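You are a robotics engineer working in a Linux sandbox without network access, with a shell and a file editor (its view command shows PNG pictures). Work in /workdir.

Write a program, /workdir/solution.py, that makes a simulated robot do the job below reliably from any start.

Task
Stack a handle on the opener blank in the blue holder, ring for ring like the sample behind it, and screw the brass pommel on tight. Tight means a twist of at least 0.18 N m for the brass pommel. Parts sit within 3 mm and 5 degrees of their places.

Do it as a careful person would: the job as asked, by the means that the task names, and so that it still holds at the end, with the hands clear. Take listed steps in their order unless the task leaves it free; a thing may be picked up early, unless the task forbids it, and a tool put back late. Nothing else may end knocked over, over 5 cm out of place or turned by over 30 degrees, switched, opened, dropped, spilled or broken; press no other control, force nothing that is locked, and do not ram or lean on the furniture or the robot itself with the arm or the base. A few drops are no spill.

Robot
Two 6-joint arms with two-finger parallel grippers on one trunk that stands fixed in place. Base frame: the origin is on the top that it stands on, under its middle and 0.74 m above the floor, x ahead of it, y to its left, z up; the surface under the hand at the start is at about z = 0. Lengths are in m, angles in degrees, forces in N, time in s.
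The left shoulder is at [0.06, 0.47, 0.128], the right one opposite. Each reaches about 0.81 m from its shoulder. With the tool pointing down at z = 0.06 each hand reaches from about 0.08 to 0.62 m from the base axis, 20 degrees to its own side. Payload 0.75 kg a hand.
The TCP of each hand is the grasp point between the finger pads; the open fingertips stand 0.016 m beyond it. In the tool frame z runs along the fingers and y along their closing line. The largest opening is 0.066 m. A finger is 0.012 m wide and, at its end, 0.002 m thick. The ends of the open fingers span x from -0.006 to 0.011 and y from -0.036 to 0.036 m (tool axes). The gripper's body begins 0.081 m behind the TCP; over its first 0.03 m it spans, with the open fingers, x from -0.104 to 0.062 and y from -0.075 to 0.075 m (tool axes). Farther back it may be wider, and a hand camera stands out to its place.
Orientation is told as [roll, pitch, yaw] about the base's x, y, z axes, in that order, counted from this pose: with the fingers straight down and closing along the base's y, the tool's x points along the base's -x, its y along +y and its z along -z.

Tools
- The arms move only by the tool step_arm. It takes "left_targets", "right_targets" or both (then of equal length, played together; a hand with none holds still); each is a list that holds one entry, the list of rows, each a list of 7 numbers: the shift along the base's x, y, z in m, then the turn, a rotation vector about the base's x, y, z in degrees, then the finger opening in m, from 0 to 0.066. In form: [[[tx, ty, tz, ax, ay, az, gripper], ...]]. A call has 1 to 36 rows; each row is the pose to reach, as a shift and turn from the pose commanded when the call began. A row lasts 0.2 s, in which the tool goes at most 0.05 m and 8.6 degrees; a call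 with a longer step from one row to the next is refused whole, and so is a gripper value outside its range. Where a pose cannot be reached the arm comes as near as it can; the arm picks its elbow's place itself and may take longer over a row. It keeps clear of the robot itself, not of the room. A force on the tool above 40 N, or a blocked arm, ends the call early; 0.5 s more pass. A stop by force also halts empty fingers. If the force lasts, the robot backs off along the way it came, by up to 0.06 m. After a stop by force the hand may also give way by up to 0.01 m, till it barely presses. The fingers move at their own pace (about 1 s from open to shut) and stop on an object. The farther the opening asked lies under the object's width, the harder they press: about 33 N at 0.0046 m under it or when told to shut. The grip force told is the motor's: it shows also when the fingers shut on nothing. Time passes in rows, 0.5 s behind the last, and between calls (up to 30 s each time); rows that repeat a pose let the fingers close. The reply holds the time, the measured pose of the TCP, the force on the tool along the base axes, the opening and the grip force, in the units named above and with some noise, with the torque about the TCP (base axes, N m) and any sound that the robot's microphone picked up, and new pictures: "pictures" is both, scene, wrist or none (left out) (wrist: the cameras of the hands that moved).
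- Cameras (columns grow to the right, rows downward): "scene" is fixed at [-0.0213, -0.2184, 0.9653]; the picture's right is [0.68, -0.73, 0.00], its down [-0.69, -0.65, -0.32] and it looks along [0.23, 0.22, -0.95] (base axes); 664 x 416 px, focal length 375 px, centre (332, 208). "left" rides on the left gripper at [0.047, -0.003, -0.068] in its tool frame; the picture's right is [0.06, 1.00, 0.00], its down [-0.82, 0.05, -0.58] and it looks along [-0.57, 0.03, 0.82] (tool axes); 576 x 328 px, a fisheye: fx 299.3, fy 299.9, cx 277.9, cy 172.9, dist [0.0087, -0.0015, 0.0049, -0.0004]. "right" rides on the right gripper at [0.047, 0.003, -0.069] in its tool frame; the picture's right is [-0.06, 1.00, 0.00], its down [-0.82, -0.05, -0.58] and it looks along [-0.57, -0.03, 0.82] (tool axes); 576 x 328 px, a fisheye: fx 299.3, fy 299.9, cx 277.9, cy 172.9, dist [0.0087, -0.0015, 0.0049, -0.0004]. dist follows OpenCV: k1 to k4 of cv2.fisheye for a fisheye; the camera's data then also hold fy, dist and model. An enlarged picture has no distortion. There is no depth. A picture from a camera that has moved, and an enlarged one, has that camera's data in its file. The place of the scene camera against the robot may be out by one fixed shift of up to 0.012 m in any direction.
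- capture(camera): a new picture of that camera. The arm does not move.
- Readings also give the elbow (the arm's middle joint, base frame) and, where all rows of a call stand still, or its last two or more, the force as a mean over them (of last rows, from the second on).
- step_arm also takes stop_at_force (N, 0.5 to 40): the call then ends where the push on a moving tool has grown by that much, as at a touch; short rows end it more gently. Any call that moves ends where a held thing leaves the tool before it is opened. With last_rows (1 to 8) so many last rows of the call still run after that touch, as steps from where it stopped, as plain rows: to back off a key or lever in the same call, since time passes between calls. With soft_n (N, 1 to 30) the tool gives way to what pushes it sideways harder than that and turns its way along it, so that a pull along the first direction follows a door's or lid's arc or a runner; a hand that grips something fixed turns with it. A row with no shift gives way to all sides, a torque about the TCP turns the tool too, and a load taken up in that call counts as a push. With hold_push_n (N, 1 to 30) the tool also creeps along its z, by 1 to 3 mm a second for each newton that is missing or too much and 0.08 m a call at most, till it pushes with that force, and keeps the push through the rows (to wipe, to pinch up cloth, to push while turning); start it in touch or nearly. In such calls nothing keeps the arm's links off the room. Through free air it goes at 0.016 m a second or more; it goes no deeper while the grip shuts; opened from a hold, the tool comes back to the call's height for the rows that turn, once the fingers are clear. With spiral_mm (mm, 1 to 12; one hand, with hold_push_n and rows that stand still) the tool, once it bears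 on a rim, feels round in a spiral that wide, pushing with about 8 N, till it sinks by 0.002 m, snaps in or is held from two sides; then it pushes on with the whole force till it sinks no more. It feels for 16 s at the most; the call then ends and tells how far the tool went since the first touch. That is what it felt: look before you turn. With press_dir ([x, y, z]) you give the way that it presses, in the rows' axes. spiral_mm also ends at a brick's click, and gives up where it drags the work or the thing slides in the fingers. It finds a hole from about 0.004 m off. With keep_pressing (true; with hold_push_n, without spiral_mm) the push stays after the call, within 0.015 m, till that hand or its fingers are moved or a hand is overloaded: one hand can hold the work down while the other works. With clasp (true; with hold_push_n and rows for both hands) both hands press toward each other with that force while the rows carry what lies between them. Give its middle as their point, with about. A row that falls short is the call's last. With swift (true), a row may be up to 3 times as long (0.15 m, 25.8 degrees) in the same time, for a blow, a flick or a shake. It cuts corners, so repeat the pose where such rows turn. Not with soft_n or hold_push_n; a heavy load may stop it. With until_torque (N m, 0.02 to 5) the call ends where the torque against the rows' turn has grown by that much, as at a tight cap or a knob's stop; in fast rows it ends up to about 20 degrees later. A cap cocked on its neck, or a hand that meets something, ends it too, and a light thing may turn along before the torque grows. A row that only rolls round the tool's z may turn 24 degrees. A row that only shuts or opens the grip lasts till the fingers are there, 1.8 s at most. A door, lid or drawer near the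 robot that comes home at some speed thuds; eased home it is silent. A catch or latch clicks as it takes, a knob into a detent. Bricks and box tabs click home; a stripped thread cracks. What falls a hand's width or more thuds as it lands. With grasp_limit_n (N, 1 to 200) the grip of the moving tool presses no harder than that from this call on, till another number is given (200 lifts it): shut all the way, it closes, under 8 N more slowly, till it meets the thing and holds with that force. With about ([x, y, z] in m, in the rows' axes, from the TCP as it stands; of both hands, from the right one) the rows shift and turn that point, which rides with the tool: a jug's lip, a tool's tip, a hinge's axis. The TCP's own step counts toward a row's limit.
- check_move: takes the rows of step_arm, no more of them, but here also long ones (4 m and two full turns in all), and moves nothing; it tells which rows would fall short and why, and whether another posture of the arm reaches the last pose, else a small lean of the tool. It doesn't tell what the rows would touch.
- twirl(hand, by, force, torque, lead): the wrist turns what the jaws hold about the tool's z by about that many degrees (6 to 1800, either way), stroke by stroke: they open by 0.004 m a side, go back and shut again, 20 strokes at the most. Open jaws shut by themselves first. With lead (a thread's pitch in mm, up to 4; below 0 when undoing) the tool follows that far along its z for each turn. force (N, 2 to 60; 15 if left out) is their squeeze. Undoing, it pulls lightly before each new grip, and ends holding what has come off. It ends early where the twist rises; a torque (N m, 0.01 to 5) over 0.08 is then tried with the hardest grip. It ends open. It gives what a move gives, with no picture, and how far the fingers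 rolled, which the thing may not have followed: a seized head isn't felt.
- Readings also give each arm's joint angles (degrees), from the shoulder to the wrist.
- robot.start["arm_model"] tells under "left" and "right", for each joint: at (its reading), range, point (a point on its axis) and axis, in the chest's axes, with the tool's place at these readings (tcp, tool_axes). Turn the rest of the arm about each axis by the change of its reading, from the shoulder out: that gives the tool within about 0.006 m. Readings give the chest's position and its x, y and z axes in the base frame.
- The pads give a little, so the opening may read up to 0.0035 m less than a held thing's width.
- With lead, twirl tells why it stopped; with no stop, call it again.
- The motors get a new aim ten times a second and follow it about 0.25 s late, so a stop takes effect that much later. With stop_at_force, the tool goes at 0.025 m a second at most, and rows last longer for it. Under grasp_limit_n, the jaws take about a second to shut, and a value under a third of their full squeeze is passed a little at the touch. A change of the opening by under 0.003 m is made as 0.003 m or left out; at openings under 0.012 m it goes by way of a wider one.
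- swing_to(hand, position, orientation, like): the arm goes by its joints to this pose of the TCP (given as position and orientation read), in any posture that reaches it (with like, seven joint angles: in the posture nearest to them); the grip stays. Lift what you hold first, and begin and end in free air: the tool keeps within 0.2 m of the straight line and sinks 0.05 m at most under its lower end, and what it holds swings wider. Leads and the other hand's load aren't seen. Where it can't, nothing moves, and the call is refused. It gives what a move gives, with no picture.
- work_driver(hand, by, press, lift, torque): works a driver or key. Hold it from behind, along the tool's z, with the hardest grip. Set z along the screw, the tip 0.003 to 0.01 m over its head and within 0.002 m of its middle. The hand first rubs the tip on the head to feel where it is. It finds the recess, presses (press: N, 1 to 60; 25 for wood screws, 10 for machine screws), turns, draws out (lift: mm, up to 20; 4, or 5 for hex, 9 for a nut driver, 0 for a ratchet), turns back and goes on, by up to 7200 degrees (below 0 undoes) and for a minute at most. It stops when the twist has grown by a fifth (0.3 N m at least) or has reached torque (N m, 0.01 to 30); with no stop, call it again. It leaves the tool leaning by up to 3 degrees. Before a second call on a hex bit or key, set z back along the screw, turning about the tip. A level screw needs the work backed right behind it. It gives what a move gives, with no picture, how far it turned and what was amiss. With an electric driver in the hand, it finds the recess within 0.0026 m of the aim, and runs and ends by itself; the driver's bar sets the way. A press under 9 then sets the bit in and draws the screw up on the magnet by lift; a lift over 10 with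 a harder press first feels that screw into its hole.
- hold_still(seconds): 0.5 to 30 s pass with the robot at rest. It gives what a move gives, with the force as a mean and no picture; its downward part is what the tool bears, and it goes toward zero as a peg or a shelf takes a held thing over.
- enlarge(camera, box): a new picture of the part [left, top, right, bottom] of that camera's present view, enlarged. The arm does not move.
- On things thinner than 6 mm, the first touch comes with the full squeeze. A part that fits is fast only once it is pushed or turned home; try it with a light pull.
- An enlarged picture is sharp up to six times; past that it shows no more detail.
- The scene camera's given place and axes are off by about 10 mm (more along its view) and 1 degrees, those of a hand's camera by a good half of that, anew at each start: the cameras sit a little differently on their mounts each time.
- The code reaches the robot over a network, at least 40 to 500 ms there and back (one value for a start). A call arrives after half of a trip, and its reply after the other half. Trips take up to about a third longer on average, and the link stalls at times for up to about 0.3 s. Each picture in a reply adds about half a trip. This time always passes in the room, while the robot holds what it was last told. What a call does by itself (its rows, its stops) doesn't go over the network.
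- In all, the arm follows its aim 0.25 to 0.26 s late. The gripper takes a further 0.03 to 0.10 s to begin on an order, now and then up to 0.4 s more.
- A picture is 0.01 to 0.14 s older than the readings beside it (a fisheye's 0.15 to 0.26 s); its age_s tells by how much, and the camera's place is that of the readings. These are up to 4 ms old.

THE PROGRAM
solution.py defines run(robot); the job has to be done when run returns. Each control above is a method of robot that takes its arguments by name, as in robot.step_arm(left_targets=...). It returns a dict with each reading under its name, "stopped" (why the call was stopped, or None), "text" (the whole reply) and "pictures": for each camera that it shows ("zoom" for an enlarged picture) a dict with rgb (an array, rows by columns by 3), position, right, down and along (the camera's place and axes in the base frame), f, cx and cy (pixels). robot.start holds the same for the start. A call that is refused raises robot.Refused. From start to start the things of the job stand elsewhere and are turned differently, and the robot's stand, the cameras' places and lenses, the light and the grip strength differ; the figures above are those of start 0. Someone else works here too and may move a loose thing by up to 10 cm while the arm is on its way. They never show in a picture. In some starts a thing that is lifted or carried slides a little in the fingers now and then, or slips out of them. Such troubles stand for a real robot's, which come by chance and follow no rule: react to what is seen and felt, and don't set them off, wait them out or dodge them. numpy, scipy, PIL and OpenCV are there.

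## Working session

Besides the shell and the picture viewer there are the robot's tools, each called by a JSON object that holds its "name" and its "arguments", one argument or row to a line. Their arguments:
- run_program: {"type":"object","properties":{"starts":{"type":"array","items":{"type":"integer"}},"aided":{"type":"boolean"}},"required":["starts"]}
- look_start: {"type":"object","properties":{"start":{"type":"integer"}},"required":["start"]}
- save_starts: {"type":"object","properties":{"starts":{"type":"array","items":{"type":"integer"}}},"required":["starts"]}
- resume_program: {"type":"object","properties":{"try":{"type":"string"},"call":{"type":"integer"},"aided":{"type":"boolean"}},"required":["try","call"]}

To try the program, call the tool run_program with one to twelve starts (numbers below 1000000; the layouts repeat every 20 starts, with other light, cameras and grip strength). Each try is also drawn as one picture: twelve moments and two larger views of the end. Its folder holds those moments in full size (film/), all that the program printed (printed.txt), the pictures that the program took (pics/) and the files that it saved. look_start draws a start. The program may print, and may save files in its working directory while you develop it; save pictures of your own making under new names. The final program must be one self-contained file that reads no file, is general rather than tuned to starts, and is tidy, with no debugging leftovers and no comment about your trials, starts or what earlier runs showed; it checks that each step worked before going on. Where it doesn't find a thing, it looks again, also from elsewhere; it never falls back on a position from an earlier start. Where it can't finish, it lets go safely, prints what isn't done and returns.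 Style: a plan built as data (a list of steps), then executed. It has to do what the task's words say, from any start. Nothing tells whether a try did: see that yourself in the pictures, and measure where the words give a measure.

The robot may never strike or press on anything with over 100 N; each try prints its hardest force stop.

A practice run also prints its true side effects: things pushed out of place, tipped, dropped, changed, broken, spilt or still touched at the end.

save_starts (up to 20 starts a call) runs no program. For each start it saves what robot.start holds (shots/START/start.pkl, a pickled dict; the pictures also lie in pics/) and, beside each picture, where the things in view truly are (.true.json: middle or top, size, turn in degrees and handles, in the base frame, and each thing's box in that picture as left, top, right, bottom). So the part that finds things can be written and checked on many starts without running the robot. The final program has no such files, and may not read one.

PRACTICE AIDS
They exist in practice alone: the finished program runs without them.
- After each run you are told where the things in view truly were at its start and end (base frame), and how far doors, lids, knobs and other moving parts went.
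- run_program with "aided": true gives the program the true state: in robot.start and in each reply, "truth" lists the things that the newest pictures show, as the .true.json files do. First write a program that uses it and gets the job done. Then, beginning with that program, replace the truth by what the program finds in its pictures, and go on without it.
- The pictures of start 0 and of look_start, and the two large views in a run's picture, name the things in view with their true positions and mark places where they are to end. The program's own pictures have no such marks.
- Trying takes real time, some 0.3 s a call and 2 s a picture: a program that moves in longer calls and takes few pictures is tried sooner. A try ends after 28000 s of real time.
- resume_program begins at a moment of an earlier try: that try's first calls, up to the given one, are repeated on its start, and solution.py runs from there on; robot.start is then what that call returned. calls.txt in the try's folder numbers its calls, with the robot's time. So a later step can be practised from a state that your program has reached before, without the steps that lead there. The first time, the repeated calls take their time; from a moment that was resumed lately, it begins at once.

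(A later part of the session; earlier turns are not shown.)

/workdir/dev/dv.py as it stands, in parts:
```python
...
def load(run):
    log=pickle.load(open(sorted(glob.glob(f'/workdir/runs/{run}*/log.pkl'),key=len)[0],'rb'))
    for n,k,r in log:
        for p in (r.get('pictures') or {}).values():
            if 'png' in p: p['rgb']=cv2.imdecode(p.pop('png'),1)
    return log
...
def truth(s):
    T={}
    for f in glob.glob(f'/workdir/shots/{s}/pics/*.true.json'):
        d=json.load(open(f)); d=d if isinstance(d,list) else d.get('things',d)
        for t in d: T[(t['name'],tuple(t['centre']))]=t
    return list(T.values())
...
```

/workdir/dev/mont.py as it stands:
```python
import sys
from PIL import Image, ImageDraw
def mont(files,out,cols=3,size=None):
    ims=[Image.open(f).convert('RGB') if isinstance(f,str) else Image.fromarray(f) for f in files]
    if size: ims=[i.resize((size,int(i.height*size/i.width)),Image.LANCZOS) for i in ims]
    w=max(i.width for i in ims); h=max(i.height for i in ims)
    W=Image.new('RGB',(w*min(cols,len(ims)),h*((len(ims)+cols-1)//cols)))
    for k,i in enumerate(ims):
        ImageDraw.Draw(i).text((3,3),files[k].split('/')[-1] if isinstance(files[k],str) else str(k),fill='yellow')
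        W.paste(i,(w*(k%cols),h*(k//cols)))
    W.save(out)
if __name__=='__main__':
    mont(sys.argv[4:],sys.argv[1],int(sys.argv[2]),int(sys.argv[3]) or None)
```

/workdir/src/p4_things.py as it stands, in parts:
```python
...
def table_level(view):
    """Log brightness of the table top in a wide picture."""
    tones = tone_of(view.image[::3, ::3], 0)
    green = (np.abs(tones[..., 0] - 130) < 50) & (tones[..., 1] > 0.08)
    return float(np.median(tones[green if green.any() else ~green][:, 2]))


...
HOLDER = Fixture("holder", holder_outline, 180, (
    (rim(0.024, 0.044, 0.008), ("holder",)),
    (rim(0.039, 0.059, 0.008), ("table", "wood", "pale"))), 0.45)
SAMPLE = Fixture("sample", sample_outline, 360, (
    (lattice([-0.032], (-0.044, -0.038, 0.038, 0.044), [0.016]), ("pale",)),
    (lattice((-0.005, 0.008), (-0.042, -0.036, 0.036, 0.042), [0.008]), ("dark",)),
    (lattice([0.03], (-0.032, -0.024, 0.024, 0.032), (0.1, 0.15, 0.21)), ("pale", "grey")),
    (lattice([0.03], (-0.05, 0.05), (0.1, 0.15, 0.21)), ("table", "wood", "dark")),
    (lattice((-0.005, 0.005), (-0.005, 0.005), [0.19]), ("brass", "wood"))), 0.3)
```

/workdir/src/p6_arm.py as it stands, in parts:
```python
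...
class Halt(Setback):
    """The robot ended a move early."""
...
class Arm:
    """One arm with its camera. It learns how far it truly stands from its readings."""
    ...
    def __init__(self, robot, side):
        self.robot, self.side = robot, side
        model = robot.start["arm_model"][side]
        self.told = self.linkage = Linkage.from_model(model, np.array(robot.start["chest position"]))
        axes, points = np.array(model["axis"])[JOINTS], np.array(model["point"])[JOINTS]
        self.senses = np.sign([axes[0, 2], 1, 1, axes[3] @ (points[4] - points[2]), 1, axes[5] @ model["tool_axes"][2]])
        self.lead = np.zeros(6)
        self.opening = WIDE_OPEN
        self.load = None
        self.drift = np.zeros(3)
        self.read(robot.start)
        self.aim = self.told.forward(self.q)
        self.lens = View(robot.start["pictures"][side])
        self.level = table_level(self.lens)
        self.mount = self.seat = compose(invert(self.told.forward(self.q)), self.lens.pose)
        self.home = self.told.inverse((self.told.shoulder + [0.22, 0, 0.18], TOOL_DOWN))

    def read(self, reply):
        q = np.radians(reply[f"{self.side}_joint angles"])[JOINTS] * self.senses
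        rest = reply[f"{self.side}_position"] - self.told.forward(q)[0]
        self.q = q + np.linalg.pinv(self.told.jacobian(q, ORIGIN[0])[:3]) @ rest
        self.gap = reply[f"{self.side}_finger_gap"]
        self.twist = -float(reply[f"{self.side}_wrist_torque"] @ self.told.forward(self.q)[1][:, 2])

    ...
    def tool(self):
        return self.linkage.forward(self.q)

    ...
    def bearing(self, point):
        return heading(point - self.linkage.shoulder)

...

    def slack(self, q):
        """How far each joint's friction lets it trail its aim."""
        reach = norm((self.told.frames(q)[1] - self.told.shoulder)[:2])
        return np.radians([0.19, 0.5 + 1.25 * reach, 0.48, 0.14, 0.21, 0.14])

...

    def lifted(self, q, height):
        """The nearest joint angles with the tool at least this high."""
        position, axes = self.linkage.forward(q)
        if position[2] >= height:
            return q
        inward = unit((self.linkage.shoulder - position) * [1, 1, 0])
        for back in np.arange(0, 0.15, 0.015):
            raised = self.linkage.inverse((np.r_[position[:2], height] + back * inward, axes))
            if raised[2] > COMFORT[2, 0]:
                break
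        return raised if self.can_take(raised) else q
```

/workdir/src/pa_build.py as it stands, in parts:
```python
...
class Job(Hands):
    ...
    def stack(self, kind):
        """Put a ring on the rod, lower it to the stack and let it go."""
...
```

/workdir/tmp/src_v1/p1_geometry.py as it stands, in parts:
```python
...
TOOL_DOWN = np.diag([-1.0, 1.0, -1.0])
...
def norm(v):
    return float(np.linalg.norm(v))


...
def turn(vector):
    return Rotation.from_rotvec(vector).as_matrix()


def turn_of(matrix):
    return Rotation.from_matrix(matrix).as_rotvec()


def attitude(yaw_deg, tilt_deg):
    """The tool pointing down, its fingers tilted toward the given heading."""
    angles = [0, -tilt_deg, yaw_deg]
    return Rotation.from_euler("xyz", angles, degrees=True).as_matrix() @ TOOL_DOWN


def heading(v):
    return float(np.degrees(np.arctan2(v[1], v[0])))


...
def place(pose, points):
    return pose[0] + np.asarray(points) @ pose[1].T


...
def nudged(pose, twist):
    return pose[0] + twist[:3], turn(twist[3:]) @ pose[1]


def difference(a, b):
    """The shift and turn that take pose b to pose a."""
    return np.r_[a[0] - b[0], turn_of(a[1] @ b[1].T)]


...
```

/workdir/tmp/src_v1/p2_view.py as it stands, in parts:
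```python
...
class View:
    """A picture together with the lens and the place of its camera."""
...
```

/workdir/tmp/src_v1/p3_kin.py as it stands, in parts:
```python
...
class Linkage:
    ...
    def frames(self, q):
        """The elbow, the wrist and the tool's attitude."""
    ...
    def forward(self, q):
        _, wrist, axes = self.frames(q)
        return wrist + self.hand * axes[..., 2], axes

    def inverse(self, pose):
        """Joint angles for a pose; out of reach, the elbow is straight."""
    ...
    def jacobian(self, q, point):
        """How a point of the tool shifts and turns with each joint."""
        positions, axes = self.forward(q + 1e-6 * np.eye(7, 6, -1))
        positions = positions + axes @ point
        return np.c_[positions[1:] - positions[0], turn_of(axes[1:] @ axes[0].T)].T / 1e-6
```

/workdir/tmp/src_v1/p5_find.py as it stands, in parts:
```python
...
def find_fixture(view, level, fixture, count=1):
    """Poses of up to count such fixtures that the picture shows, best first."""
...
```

```bash
cd /workdir; cp -r src tmp/src_v2; python3 - <<'E'
import re
s=open('src/p6_arm.py').read()
a=s.index("    def slack(self, q):"); b=s.index("    def lifted(self, q, height):")
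new='''    def trail(self, q):
        """How far beyond each joint its aim has to lie to move it down, and up, against weight and friction."""
        _, wrist, axes = self.told.frames(q)
        out = np.array([np.cos(q[0]), np.sin(q[0]), 0])
        hand = self.told.hand * axes[:, 2] @ out
        reach = (wrist - self.told.shoulder) @ out + hand / 2
        sag = [0, 0.18 - 3.2 * reach, -0.33, 0, 0.03 - 2.2 * hand, 0]
        slack = [0.14, 0.31 + 1.62 * reach, 0.45, 0.12, 0.2 + 0.7 * abs(hand), 0.13]
        return np.radians(sag + np.outer((-1, 1), slack))

    def anchor(self):
        """Give the arm a known aim, at which it stays where it is."""
        position, axes = self.aim = self.told.forward(self.q + self.trail(self.q).mean(0))
        angles = Rotation.from_matrix(axes @ TOOL_DOWN).as_euler("xyz", degrees=True)
        like = np.insert(np.degrees(self.q * self.senses), 2, 0)
        try:
            self.read(self.robot.swing_to(hand=self.side, position=position.tolist(), orientation=angles.tolist(),
                                          like=like.tolist()))
        except self.robot.Refused:
            self.aim = self.told.forward(self.q)

    def send(self, rows, **limits):
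        """Play rows of shifts and turns that count from the present aim."""
        targets = [[*map(float, row[:3]), *map(float, np.degrees(row[3:])), self.opening] for row in rows]
        reply = self.robot.step_arm(**{f"{self.side}_targets": [targets]}, **limits)
        self.aim = nudged(self.aim, rows[-1])
        self.read(reply)
        if reply["stopped"]:
            self.anchor()
            raise Halt(reply["stopped"])
        if self.load is not None and self.gap < 0.02:
            raise Halt(f"the {self.load.kind} has left the fingers")

    def play(self, path, hold=0, insist=0.0):
        """Go through these joint angles, a row each; a joint that stuck gets up to insist more of a lead."""
        path = [*path, *[path[-1]] * hold]
        q, lead = self.q, self.told.inverse(self.aim) - self.q
        while path:
            rows = [np.zeros(6)]
            while path and len(rows) < 32 and norm(rows[-1][3:]) < 2.5:
                target = path.pop(0)
                down, up = self.trail(target)
                down, up = lead.clip(down - insist, down), lead.clip(up, up + insist)
                q, lead = target, np.clip(lead + (target - q) * (up - down) / np.radians(0.08), down, up)
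                row = difference(self.told.forward(q + lead), self.aim)
                step = row - rows[-1]
                pieces = int(max(norm(step[:3]) / 0.048, norm(step[3:]) / np.radians(8.3))) + 1
                rows += list(np.linspace(rows[-1], row, pieces + 1)[1:])
            self.send(rows[1:])

    def roll(self, angle, pace_deg, **limits):
        """Turn the last joint alone, by at most this much a row."""
        count = int(np.degrees(abs(angle)) / pace_deg) + 1
        self.send(np.linspace(np.zeros(6), np.r_[0, 0, 0, angle * self.aim[1][:, 2]], count + 1)[1:], **limits)

    def paced(self, dense, step):
        """Joint angles a row apart along a closely given way, easing off at both ends."""
        positions, axes = self.linkage.forward(dense)
        turns = np.linalg.norm(turn_of(axes[1:] @ axes[:-1].transpose(0, 2, 1)), axis=1)
        shifts = np.linalg.norm(np.diff(positions, axis=0), axis=1)
        effort = np.max([shifts, turns / 3.1, np.abs(np.diff(dense, axis=0)).max(1) / 3.75], axis=0) / step
        clock = np.r_[0, np.cumsum(effort + 1e-9)]
        paces = np.r_[0.5, np.ones(max(0, int(np.ceil(clock[-1] - 1.3)))), 0.55, 0.25]
        times = np.cumsum(paces) / paces.sum() * clock[-1]
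        return np.stack([np.interp(times, clock, joint) for joint in dense.T], 1)

    def slide(self, *goals, step=0.012):
        """Take the tool through these poses in straight lines."""
        poses = [nudged(start, share * difference(goal, start))
                 for start, goal in zip([self.tool, *goals], goals) for share in np.linspace(0, 1, 9)]
        self.play(self.paced(np.array([self.linkage.inverse(pose) for pose in poses]), step))

    def steer(self, goal, point):
        """A short step that puts a point of the tool right; it spares the stiff shoulder a small turn."""
        change = self.linkage.inverse(goal) - self.q
        lead = self.told.inverse(self.aim) - self.q - self.trail(self.q).mean(0)
        if abs(change[1]) < np.radians(0.8 if change[1] * lead[1] <= 0 else 0.15):
            weight = np.array([1, 1, 0.5, 0.04, 0.04, 0.04])
            slope = self.linkage.jacobian(self.q, point) * weight[:, None] * [1, 0, 1, 1, 1, 1]
            wanted = np.r_[place(goal, point) - place(self.tool, point), turn_of(goal[1] @ self.tool[1].T)]
            change = np.linalg.lstsq(slope, wanted * weight, rcond=None)[0]
        self.play([self.q + change], insist=np.radians(0.25))

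    def miss(self, goal, point):
        return place(self.tool, point) - place(goal, point)

    def settle(self, goal, point, sideways, upward):
        """Steer until a point of the tool is this near its goal; tell whether it is."""
        for attempt in range(7):
            miss, lenience = self.miss(goal, point), 1 + 0.15 * attempt
            if norm(miss[:2]) < sideways * lenience and abs(miss[2]) < upward * lenience:
                return True
            if attempt < 6:
                self.steer(goal, point)
        return False

    def jaws(self, opening, **limits):
        self.opening = opening
        self.send([np.zeros(6)], **limits)

'''
s=s[:a]+new+s[b:]
s=s.replace("        self.lead = np.zeros(6)\n        self.opening","        self.opening")
s=s.replace("        self.drift = np.zeros(3)\n","        self.drift = np.zeros(3)\n        self.rod_drift = None\n")
open('src/p6_arm.py','w').write(s)
E
grep -n "rows_along\|\.lead\|free=\|hold=\|\.straight\|bench.tip\|anchor" src/*.py
```

```text
src/p6_arm.py:147:    def anchor(self):
src/p6_arm.py:165:            self.anchor()
src/p6_arm.py:170:    def play(self, path, hold=0, insist=0.0):
src/p8_survey.py:27:    def travel(self, arm, goal, opening=None, hold=1):
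src/p8_survey.py:35:        ways = [arm.rows_along([arm.q, arm.lifted(arm.q, first), arm.lifted(goal, last), goal])
src/p8_survey.py:50:        arm.play(best[1], hold, free=hold > 0)
src/p8_survey.py:56:            self.travel(arm, arm.home, hold=0)
src/p8_survey.py:78:        self.travel(arm, q, WIDE_OPEN, hold=2)
src/p8_survey.py:149:            arm.anchor()
src/p8_survey.py:162:                bench.tip = bench.holder[0] + ROD_TOP * UP
src/p8_survey.py:218:        bench.holder, bench.tip = pose, pose[0] + ROD_TOP * UP
src/p8_survey.py:238:                self.travel(arm, q, WIDE_OPEN, hold=2)
src/p9_hands.py:59:        obstacles, tip = self.bench.obstacles(), self.bench.tip
src/p9_hands.py:166:            arm.slide(shifted(grasp.pose, -0.018 * grasp.pose[1][:, 2]), near, step=0.009, hold=1)
src/p9_hands.py:231:        arm.slide(shifted(pose, (arm.drift[2] - 0.004) * UP), step=0.003, hold=1)
src/pa_build.py:55:        outline, sight = tip_outline(ROD_TOP - bench.stack_top), unit(bench.tip - view.pose[0])
src/pa_build.py:58:            start, _ = view.align(outline, (bench.tip + depth * sight, np.eye(3)), 0.012)
src/pa_build.py:60:                                 prior=(np.r_[start[0][:2], bench.tip[2]], np.eye(3))))
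src/pa_build.py:64:        bench.tip = best.pose[0]
src/pa_build.py:77:            self.travel(arm, arm.linkage.inverse(hover), hold=2)
src/pa_build.py:78:            view = arm.look((bench.tip + place(arm.tool, arm.load.pose[0])) / 2, 100)
src/pa_build.py:84:        near = carrying(arm.load, axes, bench.tip + 0.004 * UP)
src/pa_build.py:85:        arm.slide(shifted(near, 0.005 * UP), near, step=0.007, hold=1, free=True)
src/pa_build.py:94:        entered = carrying(arm.load, axes, self.bench.tip - 0.0055 * UP)
src/pa_build.py:95:        arm.slide(entered, step=0.004, hold=1)
src/pa_build.py:106:        load, foot, rise = arm.load, bench.holder[0], (bench.tip[2] - ROD_TOP) * UP
src/pa_build.py:108:        points = foot + (bench.tip - rise - foot) * heights[:, None] / ROD_TOP
src/pa_build.py:143:            arm.anchor()
```

```bash
cd /workdir; cat > dev/k3.py <<'E'
from dv import *
class Rb: pass
for s in range(20):
    r=Rb(); r.start=start(s); T=truth(s); A=[Arm(r,h) for h in('left','right')]
    b=[t for t in T if 'blank' in t['name'] or 'holder' in t['name']]
    p=[t for t in T if 'pommel' in t['name']]
    if not b: print(s,'-'); continue
    c=np.array(b[0]['centre'][:2])
    print(s,c.round(3),[[round(float(np.degrees(a.told.inverse((np.r_[c,z],attitude(a.bearing(np.r_[c,0]),0)))[2]))) for z in(.205,.235,.25)] for a in A],A[0].told.shoulder.round(3),p and np.round(p[0]['centre'],3))
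E
python3 dev/k3.py
```

```text
0 [0.25 0.  ] [[46, 35, 27], [46, 35, 26]] [0.06  0.47  0.128] [ 0.155 -0.233  0.022]
1 -
2 -
3 [ 0.3 -0.1] [[11, 11, 11], [73, 66, 63]] [0.06  0.47  0.128] [ 0.254 -0.387  0.009]
4 -
5 -
6 -
7 [0.15 0.1 ] [[89, 84, 80], [11, 11, 11]] [0.06  0.47  0.128] [ 0.237 -0.223  0.009]
8 -
9 [0.25 0.  ] [[46, 35, 27], [46, 35, 27]] [0.06  0.47  0.128] [ 0.206 -0.249  0.018]
10 -
11 [ 0.3  -0.05] [[11, 11, 11], [57, 49, 44]] [0.06  0.47  0.128] [ 0.36  -0.243  0.026]
12 -
13 -
14 -
15 -
16 [0.2 0. ] [[55, 46, 40], [54, 46, 40]] [0.06  0.47  0.128] [ 0.249 -0.3    0.009]
17 -
18 -
19 -
```

```bash
cd /workdir; cat > dev/k4.py <<'E'
from dv import *
class Rb: pass
for s in range(20):
    r=Rb(); r.start=start(s); v=View(r.start['pictures']['scene']); lv=table_level(v)
    H=find_fixture(v,lv,HOLDER); S=find_fixture(v,lv,SAMPLE)
    print(s,[h[0][:2].round(3) for h in H],[round(heading(h[1][:,0])) for h in H],[(h[0][:2]-[.21,-.13]).round(3) for h in S])
E
python3 dev/k4.py; ls shots/2 shots/2/pics; python3 -c "
import json;print(json.load(open('/workdir/shots/2/pics/000_scene.true.json')))" | cut -c1-600
```

```text
0 [array([ 0.258, -0.02 ])] [0] [array([ 0.256, -0.01 ])]
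1 [] [] [array([0.096, 0.018])]
2 [array([ 0.222, -0.016])] [0] [array([ 0.224, -0.018])]
3 [array([ 0.298, -0.12 ])] [0] [array([ 0.304, -0.118])]
4 [array([0.31 , 0.024])] [0] [array([0.312, 0.026])]
5 [array([0.246, 0.008])] [0] [array([0.244, 0.01 ])]
6 [array([ 0.182, -0.048])] [0] [array([ 0.184, -0.05 ])]
7 [array([0.142, 0.084])] [0] [array([0.144, 0.086])]
8 [] [] [array([0.184, 0.022])]
9 [array([0.258, 0.02 ])] [0] [array([0.256, 0.018])]
10 [array([0.178, 0.008])] [0] [array([-0.24 ,  0.266])]
11 [array([ 0.282, -0.04 ])] [0] [array([ 0.292, -0.046])]
12 [array([0.298, 0.052])] [0] [array([0.3  , 0.054])]
13 [array([0.202, 0.056])] [0] [array([0.2  , 0.054])]
14 [array([0.254, 0.044])] [0] [array([0.256, 0.046])]
15 [array([ 0.222, -0.012])] [0] [array([ 0.224, -0.01 ])]
16 [array([ 0.206, -0.012])] [0] []
17 [array([0.266, 0.104])] [0] [array([0.26 , 0.098])]
18 [array([ 0.202, -0.012])] [0] [array([ 0.204, -0.014])]
19 [array([ 0.206, -0.008])] [0] [array([ 0.204, -0.01 ])]
shots/2:
pics
start.pkl

shots/2/pics:
000_left.json
000_left.png
000_left.true.json
000_right.json
000_right.png
000_right.true.json
000_scene.json
000_scene.png
000_scene.true.json
{'time_s': 0.0, 'things': [{'name': 'brass ferrule', 'centre': [0.105, 0.188, 0.023], 'size': [0.026, 0.026, 0.011], 'yaw': -88.0, 'tilt': 0, 'foot_top_z': [0.017, 0.028], 'box': [269, 203, 281, 214]}, {'name': 'black spacer', 'centre': [0.104, -0.165, 0.02], 'size': [0.026, 0.026, 0.005], 'yaw': -89.0, 'tilt': 0, 'foot_top_z': [0.017, 0.022], 'box': [415, 212, 427, 223]}, {'name': 'red spacer', 'centre': [0.049, 0.127, 0.02], 'size': [0.026, 0.026, 0.005], 'yaw': -88.0, 'tilt': 0, 'foot_top_z': [0.017, 0.022], 'box': [292, 227, 303, 238]}, {'name': 'white spacer', 'centre': [0.164, -0.28, 0.0
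```

```bash
cd /workdir; python3 - <<'E'
import sys; sys.path.insert(0,'dev')
from dv import *
print(sorted({t['name'] for s in range(20) for t in truth(s)}))
for s in range(20):
    print(s,[(t['name'],t['centre']) for t in truth(s) if any(k in t['name'] for k in('sample','blank','holder'))][:2])
E
```

```text
['black spacer', 'blue spacer', 'brass ferrule', 'brass pommel', 'copper ring', 'green spacer', 'leather washer', 'left ring board', 'maple sleeve', 'opener blank', 'red spacer', 'white spacer', 'yellow spacer']
0 [('opener blank', [0.25, 0.0, 0.1])]
1 []
2 []
3 [('opener blank', [0.3, -0.1, 0.1])]
4 []
5 []
6 []
7 [('opener blank', [0.15, 0.1, 0.1])]
8 []
9 [('opener blank', [0.25, 0.0, 0.1])]
10 []
11 [('opener blank', [0.3, -0.05, 0.1])]
12 []
13 []
14 []
15 []
16 [('opener blank', [0.2, 0.0, 0.1])]
17 []
18 []
19 []
```

{"name": "look_start", "arguments": {
  "start": 4
}}

```text
t: 0.0
left_position: [0.3327, 0.3465, 0.3109]
left_orientation: [0.3, 0.4, 0.0]
left_contact_force: [-0.5, -0.6, 0.6]
left_wrist_torque: [0.01, 0.0, 0.02]
left_finger_gap: 0.066
left_gripper_force: 0.2
left_joint angles: [24.4, -9.1, 0.0, 84.2, -0.1, 105.5, 24.3]
left_elbow: [0.07, 0.465, 0.4338]
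right_position: [0.3007, -0.4701, 0.3263]
right_orientation: [-0.1, 0.3, 0.1]
right_contact_force: [-0.2, 0.1, -0.1]
right_wrist_torque: [-0.04, -0.02, 0.04]
right_finger_gap: 0.066
right_gripper_force: 0.1
right_joint angles: [0.0, -19.3, 0.0, 90.8, -0.1, 108.9, -0.2]
right_elbow: [0.017, -0.47, 0.431]
chest position: [0.0001, -0.0001, 0.128]
chest axes: [[1.0, 0.0, 0.0], [0.0, 1.0, 0.0], [0.0, 0.0, 1.0]]
pictures: runs/017_start4/pics/000_scene.png, runs/017_start4/pics/000_right.png, runs/017_start4/pics/000_left.png
```

View /workdir/runs/017_start4/pics/000_scene.png

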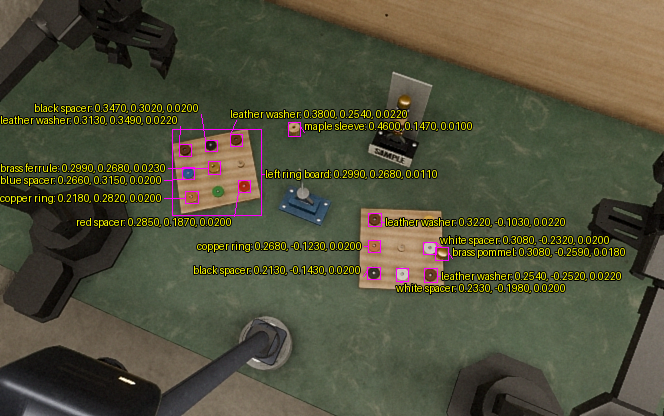

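```bash
cd /workdir; python3 - <<'E'
import sys; sys.path.insert(0,'dev')
from dv import *
import glob
for s in (1,2,6,7,8,10,11,12,14,16,17,3):
    L=load(f'008_start{s}')
    T=[t for n,k,r in L for t in (r.get('truth') or []) if 'blank' in t['name']]
    print(s,T[:1] and T[0]['centre'])
E
```

```text
1 [0.1, 0.05, 0.1]
2 [0.2, 0.0, 0.1]
6 [0.2, -0.05, 0.1]
7 [0.15, 0.1, 0.1]
8 [0.15, 0.0, 0.1]
10 [0.15, 0.0, 0.1]
11 [0.3, -0.05, 0.1]
12 [0.3, 0.05, 0.1]
14 [0.25, 0.05, 0.1]
16 [0.2, 0.0, 0.1]
17 [0.25, 0.1, 0.1]
3 [0.3, -0.1, 0.1]
```

```bash
cd /workdir; for r in 012_start3 013_start3 014_start3 015_start3; do echo == $r; python3 - $r <<'E'
import sys; sys.path.insert(0,'dev')
from dv import *
L=load(sys.argv[1])
for i,(n,k,r) in enumerate(L):
    if i<26 or i>52: continue
    T=[t for t in (r.get('truth') or []) if 'pommel' in t['name']]
    if 'right_position' in r: print(i,n[:5],len(k.get('right_targets',[[]])[0]),np.round(np.array(r['right_position'])*1e3,1),'J6',r['right_joint angles'][-1],'Fz',r['right_contact_force'][2],'T',r['right_wrist_torque'][2],'gap',r['right_finger_gap'],(r['stopped'] or '')[:40],[(t['centre'],t['tilt']) for t in T])
    elif T: print(i,n,[(t['centre'],t['tilt'],t['yaw']) for t in T])
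E
done 2>&1 | cut -c1-170 | awk 'NR<30 || (NR>56)' | head -75
```

```text
== 012_start3
27 step_ 7 [ 302.7 -102.5  215.5] J6 0.8 Fz 3.8 T 0.04 gap 0.0252  []
28 step_ 1 [ 304.5 -104.   216. ] J6 1.3 Fz -3.5 T 0.07 gap 0.0252  []
29 step_ 1 [ 304.8 -103.2  217.2] J6 0.7 Fz -3.4 T 0.0 gap 0.0252  []
30 step_ 1 [ 302.7 -102.7  214.8] J6 1.2 Fz 3.0 T -0.01 gap 0.0252  []
31 step_ 3 [ 304.  -104.   210.6] J6 1.1 Fz 3.0 T -0.02 gap 0.0252  []
32 step_ 1 [ 303.8 -105.1  210.9] J6 1.1 Fz 1.3 T -0.07 gap 0.0252  [([0.3, -0.102, 0.198], 4)]
33 step_ 7 [ 303.6 -107.1  211.6] J6 50.8 Fz -3.1 T 0.03 gap 0.0252  [([0.3, -0.104, 0.198], 5)]
34 step_ 7 [ 302.2 -108.1  217. ] J6 101.1 Fz -4.8 T 0.02 gap 0.0252  [([0.299, -0.105, 0.203], 6)]
35 step_ 7 [ 302.2 -109.   221.2] J6 151.3 Fz -5.2 T 0.02 gap 0.0252  [([0.299, -0.105, 0.207], 6)]
36 step_ 1 [ 302.1 -108.8  221.4] J6 151.4 Fz -3.3 T 0.02 gap 0.0361  [([0.391, -0.329, 0.015], 58)]
37 step_ 14 [ 303.2 -107.2  222.1] J6 -149.3 Fz 3.7 T -0.04 gap 0.0361  [([0.275, -0.606, 0.013], 90)]
38 step_ 1 [ 302.8 -106.6  219.6] J6 -149.7 Fz 2.7 T -0.01 gap 0.0002  [([0.275, -0.606, 0.013], 90)]
39 step_ 7 [ 301.7 -108.6  222.3] J6 -0.7 Fz -5.5 T 0.02 gap 0.0002  [([0.275, -0.606, 0.013], 90)]
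40 step_ 7 [ 301.5 -108.7  221.8] J6 149.3 Fz -4.5 T 0.03 gap 0.0002  [([0.275, -0.606, 0.013], 90)]
41 step_ 1 [ 301.2 -109.   222.5] J6 149.7 Fz -0.2 T -0.01 gap 0.0361  [([0.275, -0.606, 0.013], 90)]
42 step_ 14 [ 302.5 -108.3  221.1] J6 -149.4 Fz -1.3 T -0.01 gap 0.0361  [([0.275, -0.606, 0.013], 90)]
43 step_ 1 [ 302.6 -107.4  220.8] J6 -149.7 Fz -2.0 T 0.01 gap 0.0  [([0.275, -0.606, 0.013], 90)]
44 step_ 7 [ 301.3 -108.7  221. ] J6 -0.6 Fz -2.9 T 0.0 gap 0.0  [([0.275, -0.606, 0.013], 90)]
45 step_ 7 [ 301.1 -108.6  221.7] J6 149.6 Fz -3.0 T 0.01 gap 0.0  [([0.275, -0.606, 0.013], 90)]
46 step_ 1 [ 301.3 -108.4  221.7] J6 149.9 Fz -1.0 T 0.01 gap 0.0359  [([0.275, -0.606, 0.013], 90)]
47 step_ 14 [ 302.2 -109.2  220.9] J6 -149.4 Fz -3.9 T 0.01 gap 0.0359  [([0.275, -0.606, 0.013], 90)]
48 step_ 1 [ 302.4 -108.1  220.7] J6 -149.9 Fz 0.8 T -0.03 gap 0.0  [([0.275, -0.606, 0.013], 90)]
49 step_ 7 [ 302.  -108.1  219.6] J6 -1.0 Fz -3.2 T 0.04 gap 0.0  [([0.275, -0.606, 0.013], 90)]
50 step_ 7 [ 301.4 -108.7  220.5] J6 148.8 Fz -5.2 T 0.01 gap 0.0  [([0.275, -0.606, 0.013], 90)]
51 step_ 1 [ 301.2 -108.9  220.9] J6 149.4 Fz -3.4 T 0.04 gap 0.0359  [([0.275, -0.606, 0.013], 90)]
52 step_ 14 [ 303.5 -107.4  220. ] J6 -149.5 Fz 2.3 T -0.1 gap 0.0359  [([0.275, -0.606, 0.013], 90)]
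== 013_start3
26 step_ 4 [ 254.2 -390.4   51.1] J6 -36.5 Fz -5.4 T 0.06 gap 0.0252  [([0.252, -0.387, 0.039], 0)]
29 step_ 8 [ 303.3 -103.2  214.1] J6 -0.4 Fz 3.6 T -0.04 gap 0.0252  [([0.299, -0.1, 0.202], 0)]
30 step_ 4 [ 304.3 -103.5  207.4] J6 -0.6 Fz 4.0 T -0.02 gap 0.0252  [([0.3, -0.1, 0.196], 0)]
31 capture [([0.3, -0.1, 0.196], 0, 78.0)]
32 enlarge [([0.3, -0.1, 0.196], 0, 78.0)]
33 step_ 1 [ 304.2 -103.7  207.4] J6 1.6 Fz -0.4 T 0.08 gap 0.0252  [([0.3, -0.1, 0.196], 0)]
34 capture [([0.3, -0.1, 0.196], 0, 76.0)]
35 enlarge [([0.3, -0.1, 0.196], 0, 76.0)]
36 step_ 1 [ 304.1 -103.9  207.4] J6 5.1 Fz 2.2 T 0.02 gap 0.0252  [([0.3, -0.1, 0.196], 0)]
37 capture [([0.3, -0.1, 0.196], 0, 72.0)]
38 enlarge [([0.3, -0.1, 0.196], 0, 72.0)]
39 step_ 1 [ 304.  -104.   207.4] J6 7.8 Fz -2.1 T 0.04 gap 0.0252  [([0.3, -0.1, 0.196], 0)]
40 capture [([0.3, -0.1, 0.196], 0, 70.0)]
41 enlarge [([0.3, -0.1, 0.196], 0, 70.0)]
42 step_ 2 [ 304.1 -104.2  207.3] J6 12.7 Fz -0.7 T 0.07 gap 0.0252  [([0.3, -0.1, 0.196], 0)]
43 capture [([0.3, -0.1, 0.196], 0, 65.0)]
44 enlarge [([0.3, -0.101, 0.196], 0, 65.0)]
45 step_ 2 [ 304.  -104.5  207.4] J6 17.6 Fz -3.1 T 0.08 gap 0.0252  [([0.3, -0.101, 0.196], 0)]
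46 capture [([0.299, -0.101, 0.196], 0, 60.0)]
47 enlarge [([0.299, -0.101, 0.196], 0, 60.0)]
48 step_ 3 [ 304.1 -104.7  207.5] J6 27.7 Fz -3.1 T 0.04 gap 0.0252  [([0.3, -0.101, 0.196], 0)]
49 capture [([0.3, -0.101, 0.196], 0, 50.0)]
50 enlarge [([0.3, -0.101, 0.196], 0, 50.0)]
51 step_ 3 [ 304.4 -105.   207.3] J6 37.9 Fz -4.0 T 0.01 gap 0.0252  [([0.3, -0.101, 0.196], 0)]
52 capture [([0.3, -0.101, 0.196], 0, 39.0)]
```

```bash
cd /workdir; for r in 015_start3; do echo == $r; python3 - $r <<'E'
import sys; sys.path.insert(0,'dev')
from dv import *
L=load(sys.argv[1])
for i,(n,k,r) in enumerate(L):
    if i<28: continue
    T=[t for t in (r.get('truth') or []) if 'pommel' in t['name']]
    if 'right_position' in r: print(i,n[:5],len(k.get('right_targets',[[]])[0]),np.round(np.array(r['right_position'])*1e3,1),'J6',r['right_joint angles'][-1],'T',r['right_wrist_torque'][2],'gap',r['right_finger_gap'],(r['stopped'] or '')[:40],[(t['centre'],t['tilt'],t['yaw']) for t in T])
E
done 2>&1 | cut -c1-170 | head -50
```

```text
== 015_start3
29 step_ 8 [ 303.3 -103.2  214.1] J6 -0.4 T -0.04 gap 0.0252  [([0.299, -0.1, 0.202], 0, 78.0)]
30 step_ 4 [ 304.3 -103.5  207.4] J6 -0.6 T -0.02 gap 0.0252  [([0.3, -0.1, 0.196], 0, 78.0)]
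33 step_ 1 [ 304.2 -103.7  207.4] J6 1.6 T 0.08 gap 0.0252  [([0.3, -0.1, 0.196], 0, 76.0)]
36 step_ 1 [ 304.1 -103.9  207.4] J6 5.1 T 0.02 gap 0.0252  [([0.3, -0.1, 0.196], 0, 72.0)]
39 step_ 1 [ 304.  -104.   207.4] J6 7.8 T 0.04 gap 0.0252  [([0.3, -0.1, 0.196], 0, 70.0)]
42 step_ 2 [ 304.1 -104.2  207.3] J6 12.7 T 0.07 gap 0.0252  [([0.3, -0.1, 0.196], 0, 65.0)]
45 step_ 2 [ 304.  -104.5  207.4] J6 17.6 T 0.08 gap 0.0252  [([0.3, -0.101, 0.196], 0, 60.0)]
48 step_ 3 [ 304.1 -104.7  207.5] J6 27.7 T 0.04 gap 0.0252  [([0.3, -0.101, 0.196], 0, 50.0)]
51 step_ 3 [ 304.4 -105.   207.3] J6 37.9 T 0.01 gap 0.0252  [([0.3, -0.101, 0.196], 0, 39.0)]
54 step_ 6 [ 304.6 -105.3  207.6] J6 57.9 T 0.06 gap 0.0252  [([0.3, -0.101, 0.196], 0, 19.0)]
57 step_ 6 [ 304.7 -105.4  207.5] J6 77.9 T 0.02 gap 0.0252  [([0.3, -0.101, 0.196], 0, -1.0)]
60 step_ 8 [ 304.2 -105.5  208. ] J6 107.8 T 0.02 gap 0.025  [([0.3, -0.101, 0.196], 0, -31.0)]
63 step_ 8 [ 303.7 -105.5  208.3] J6 137.8 T 0.03 gap 0.025  [([0.3, -0.101, 0.196], 0, -61.0)]
```

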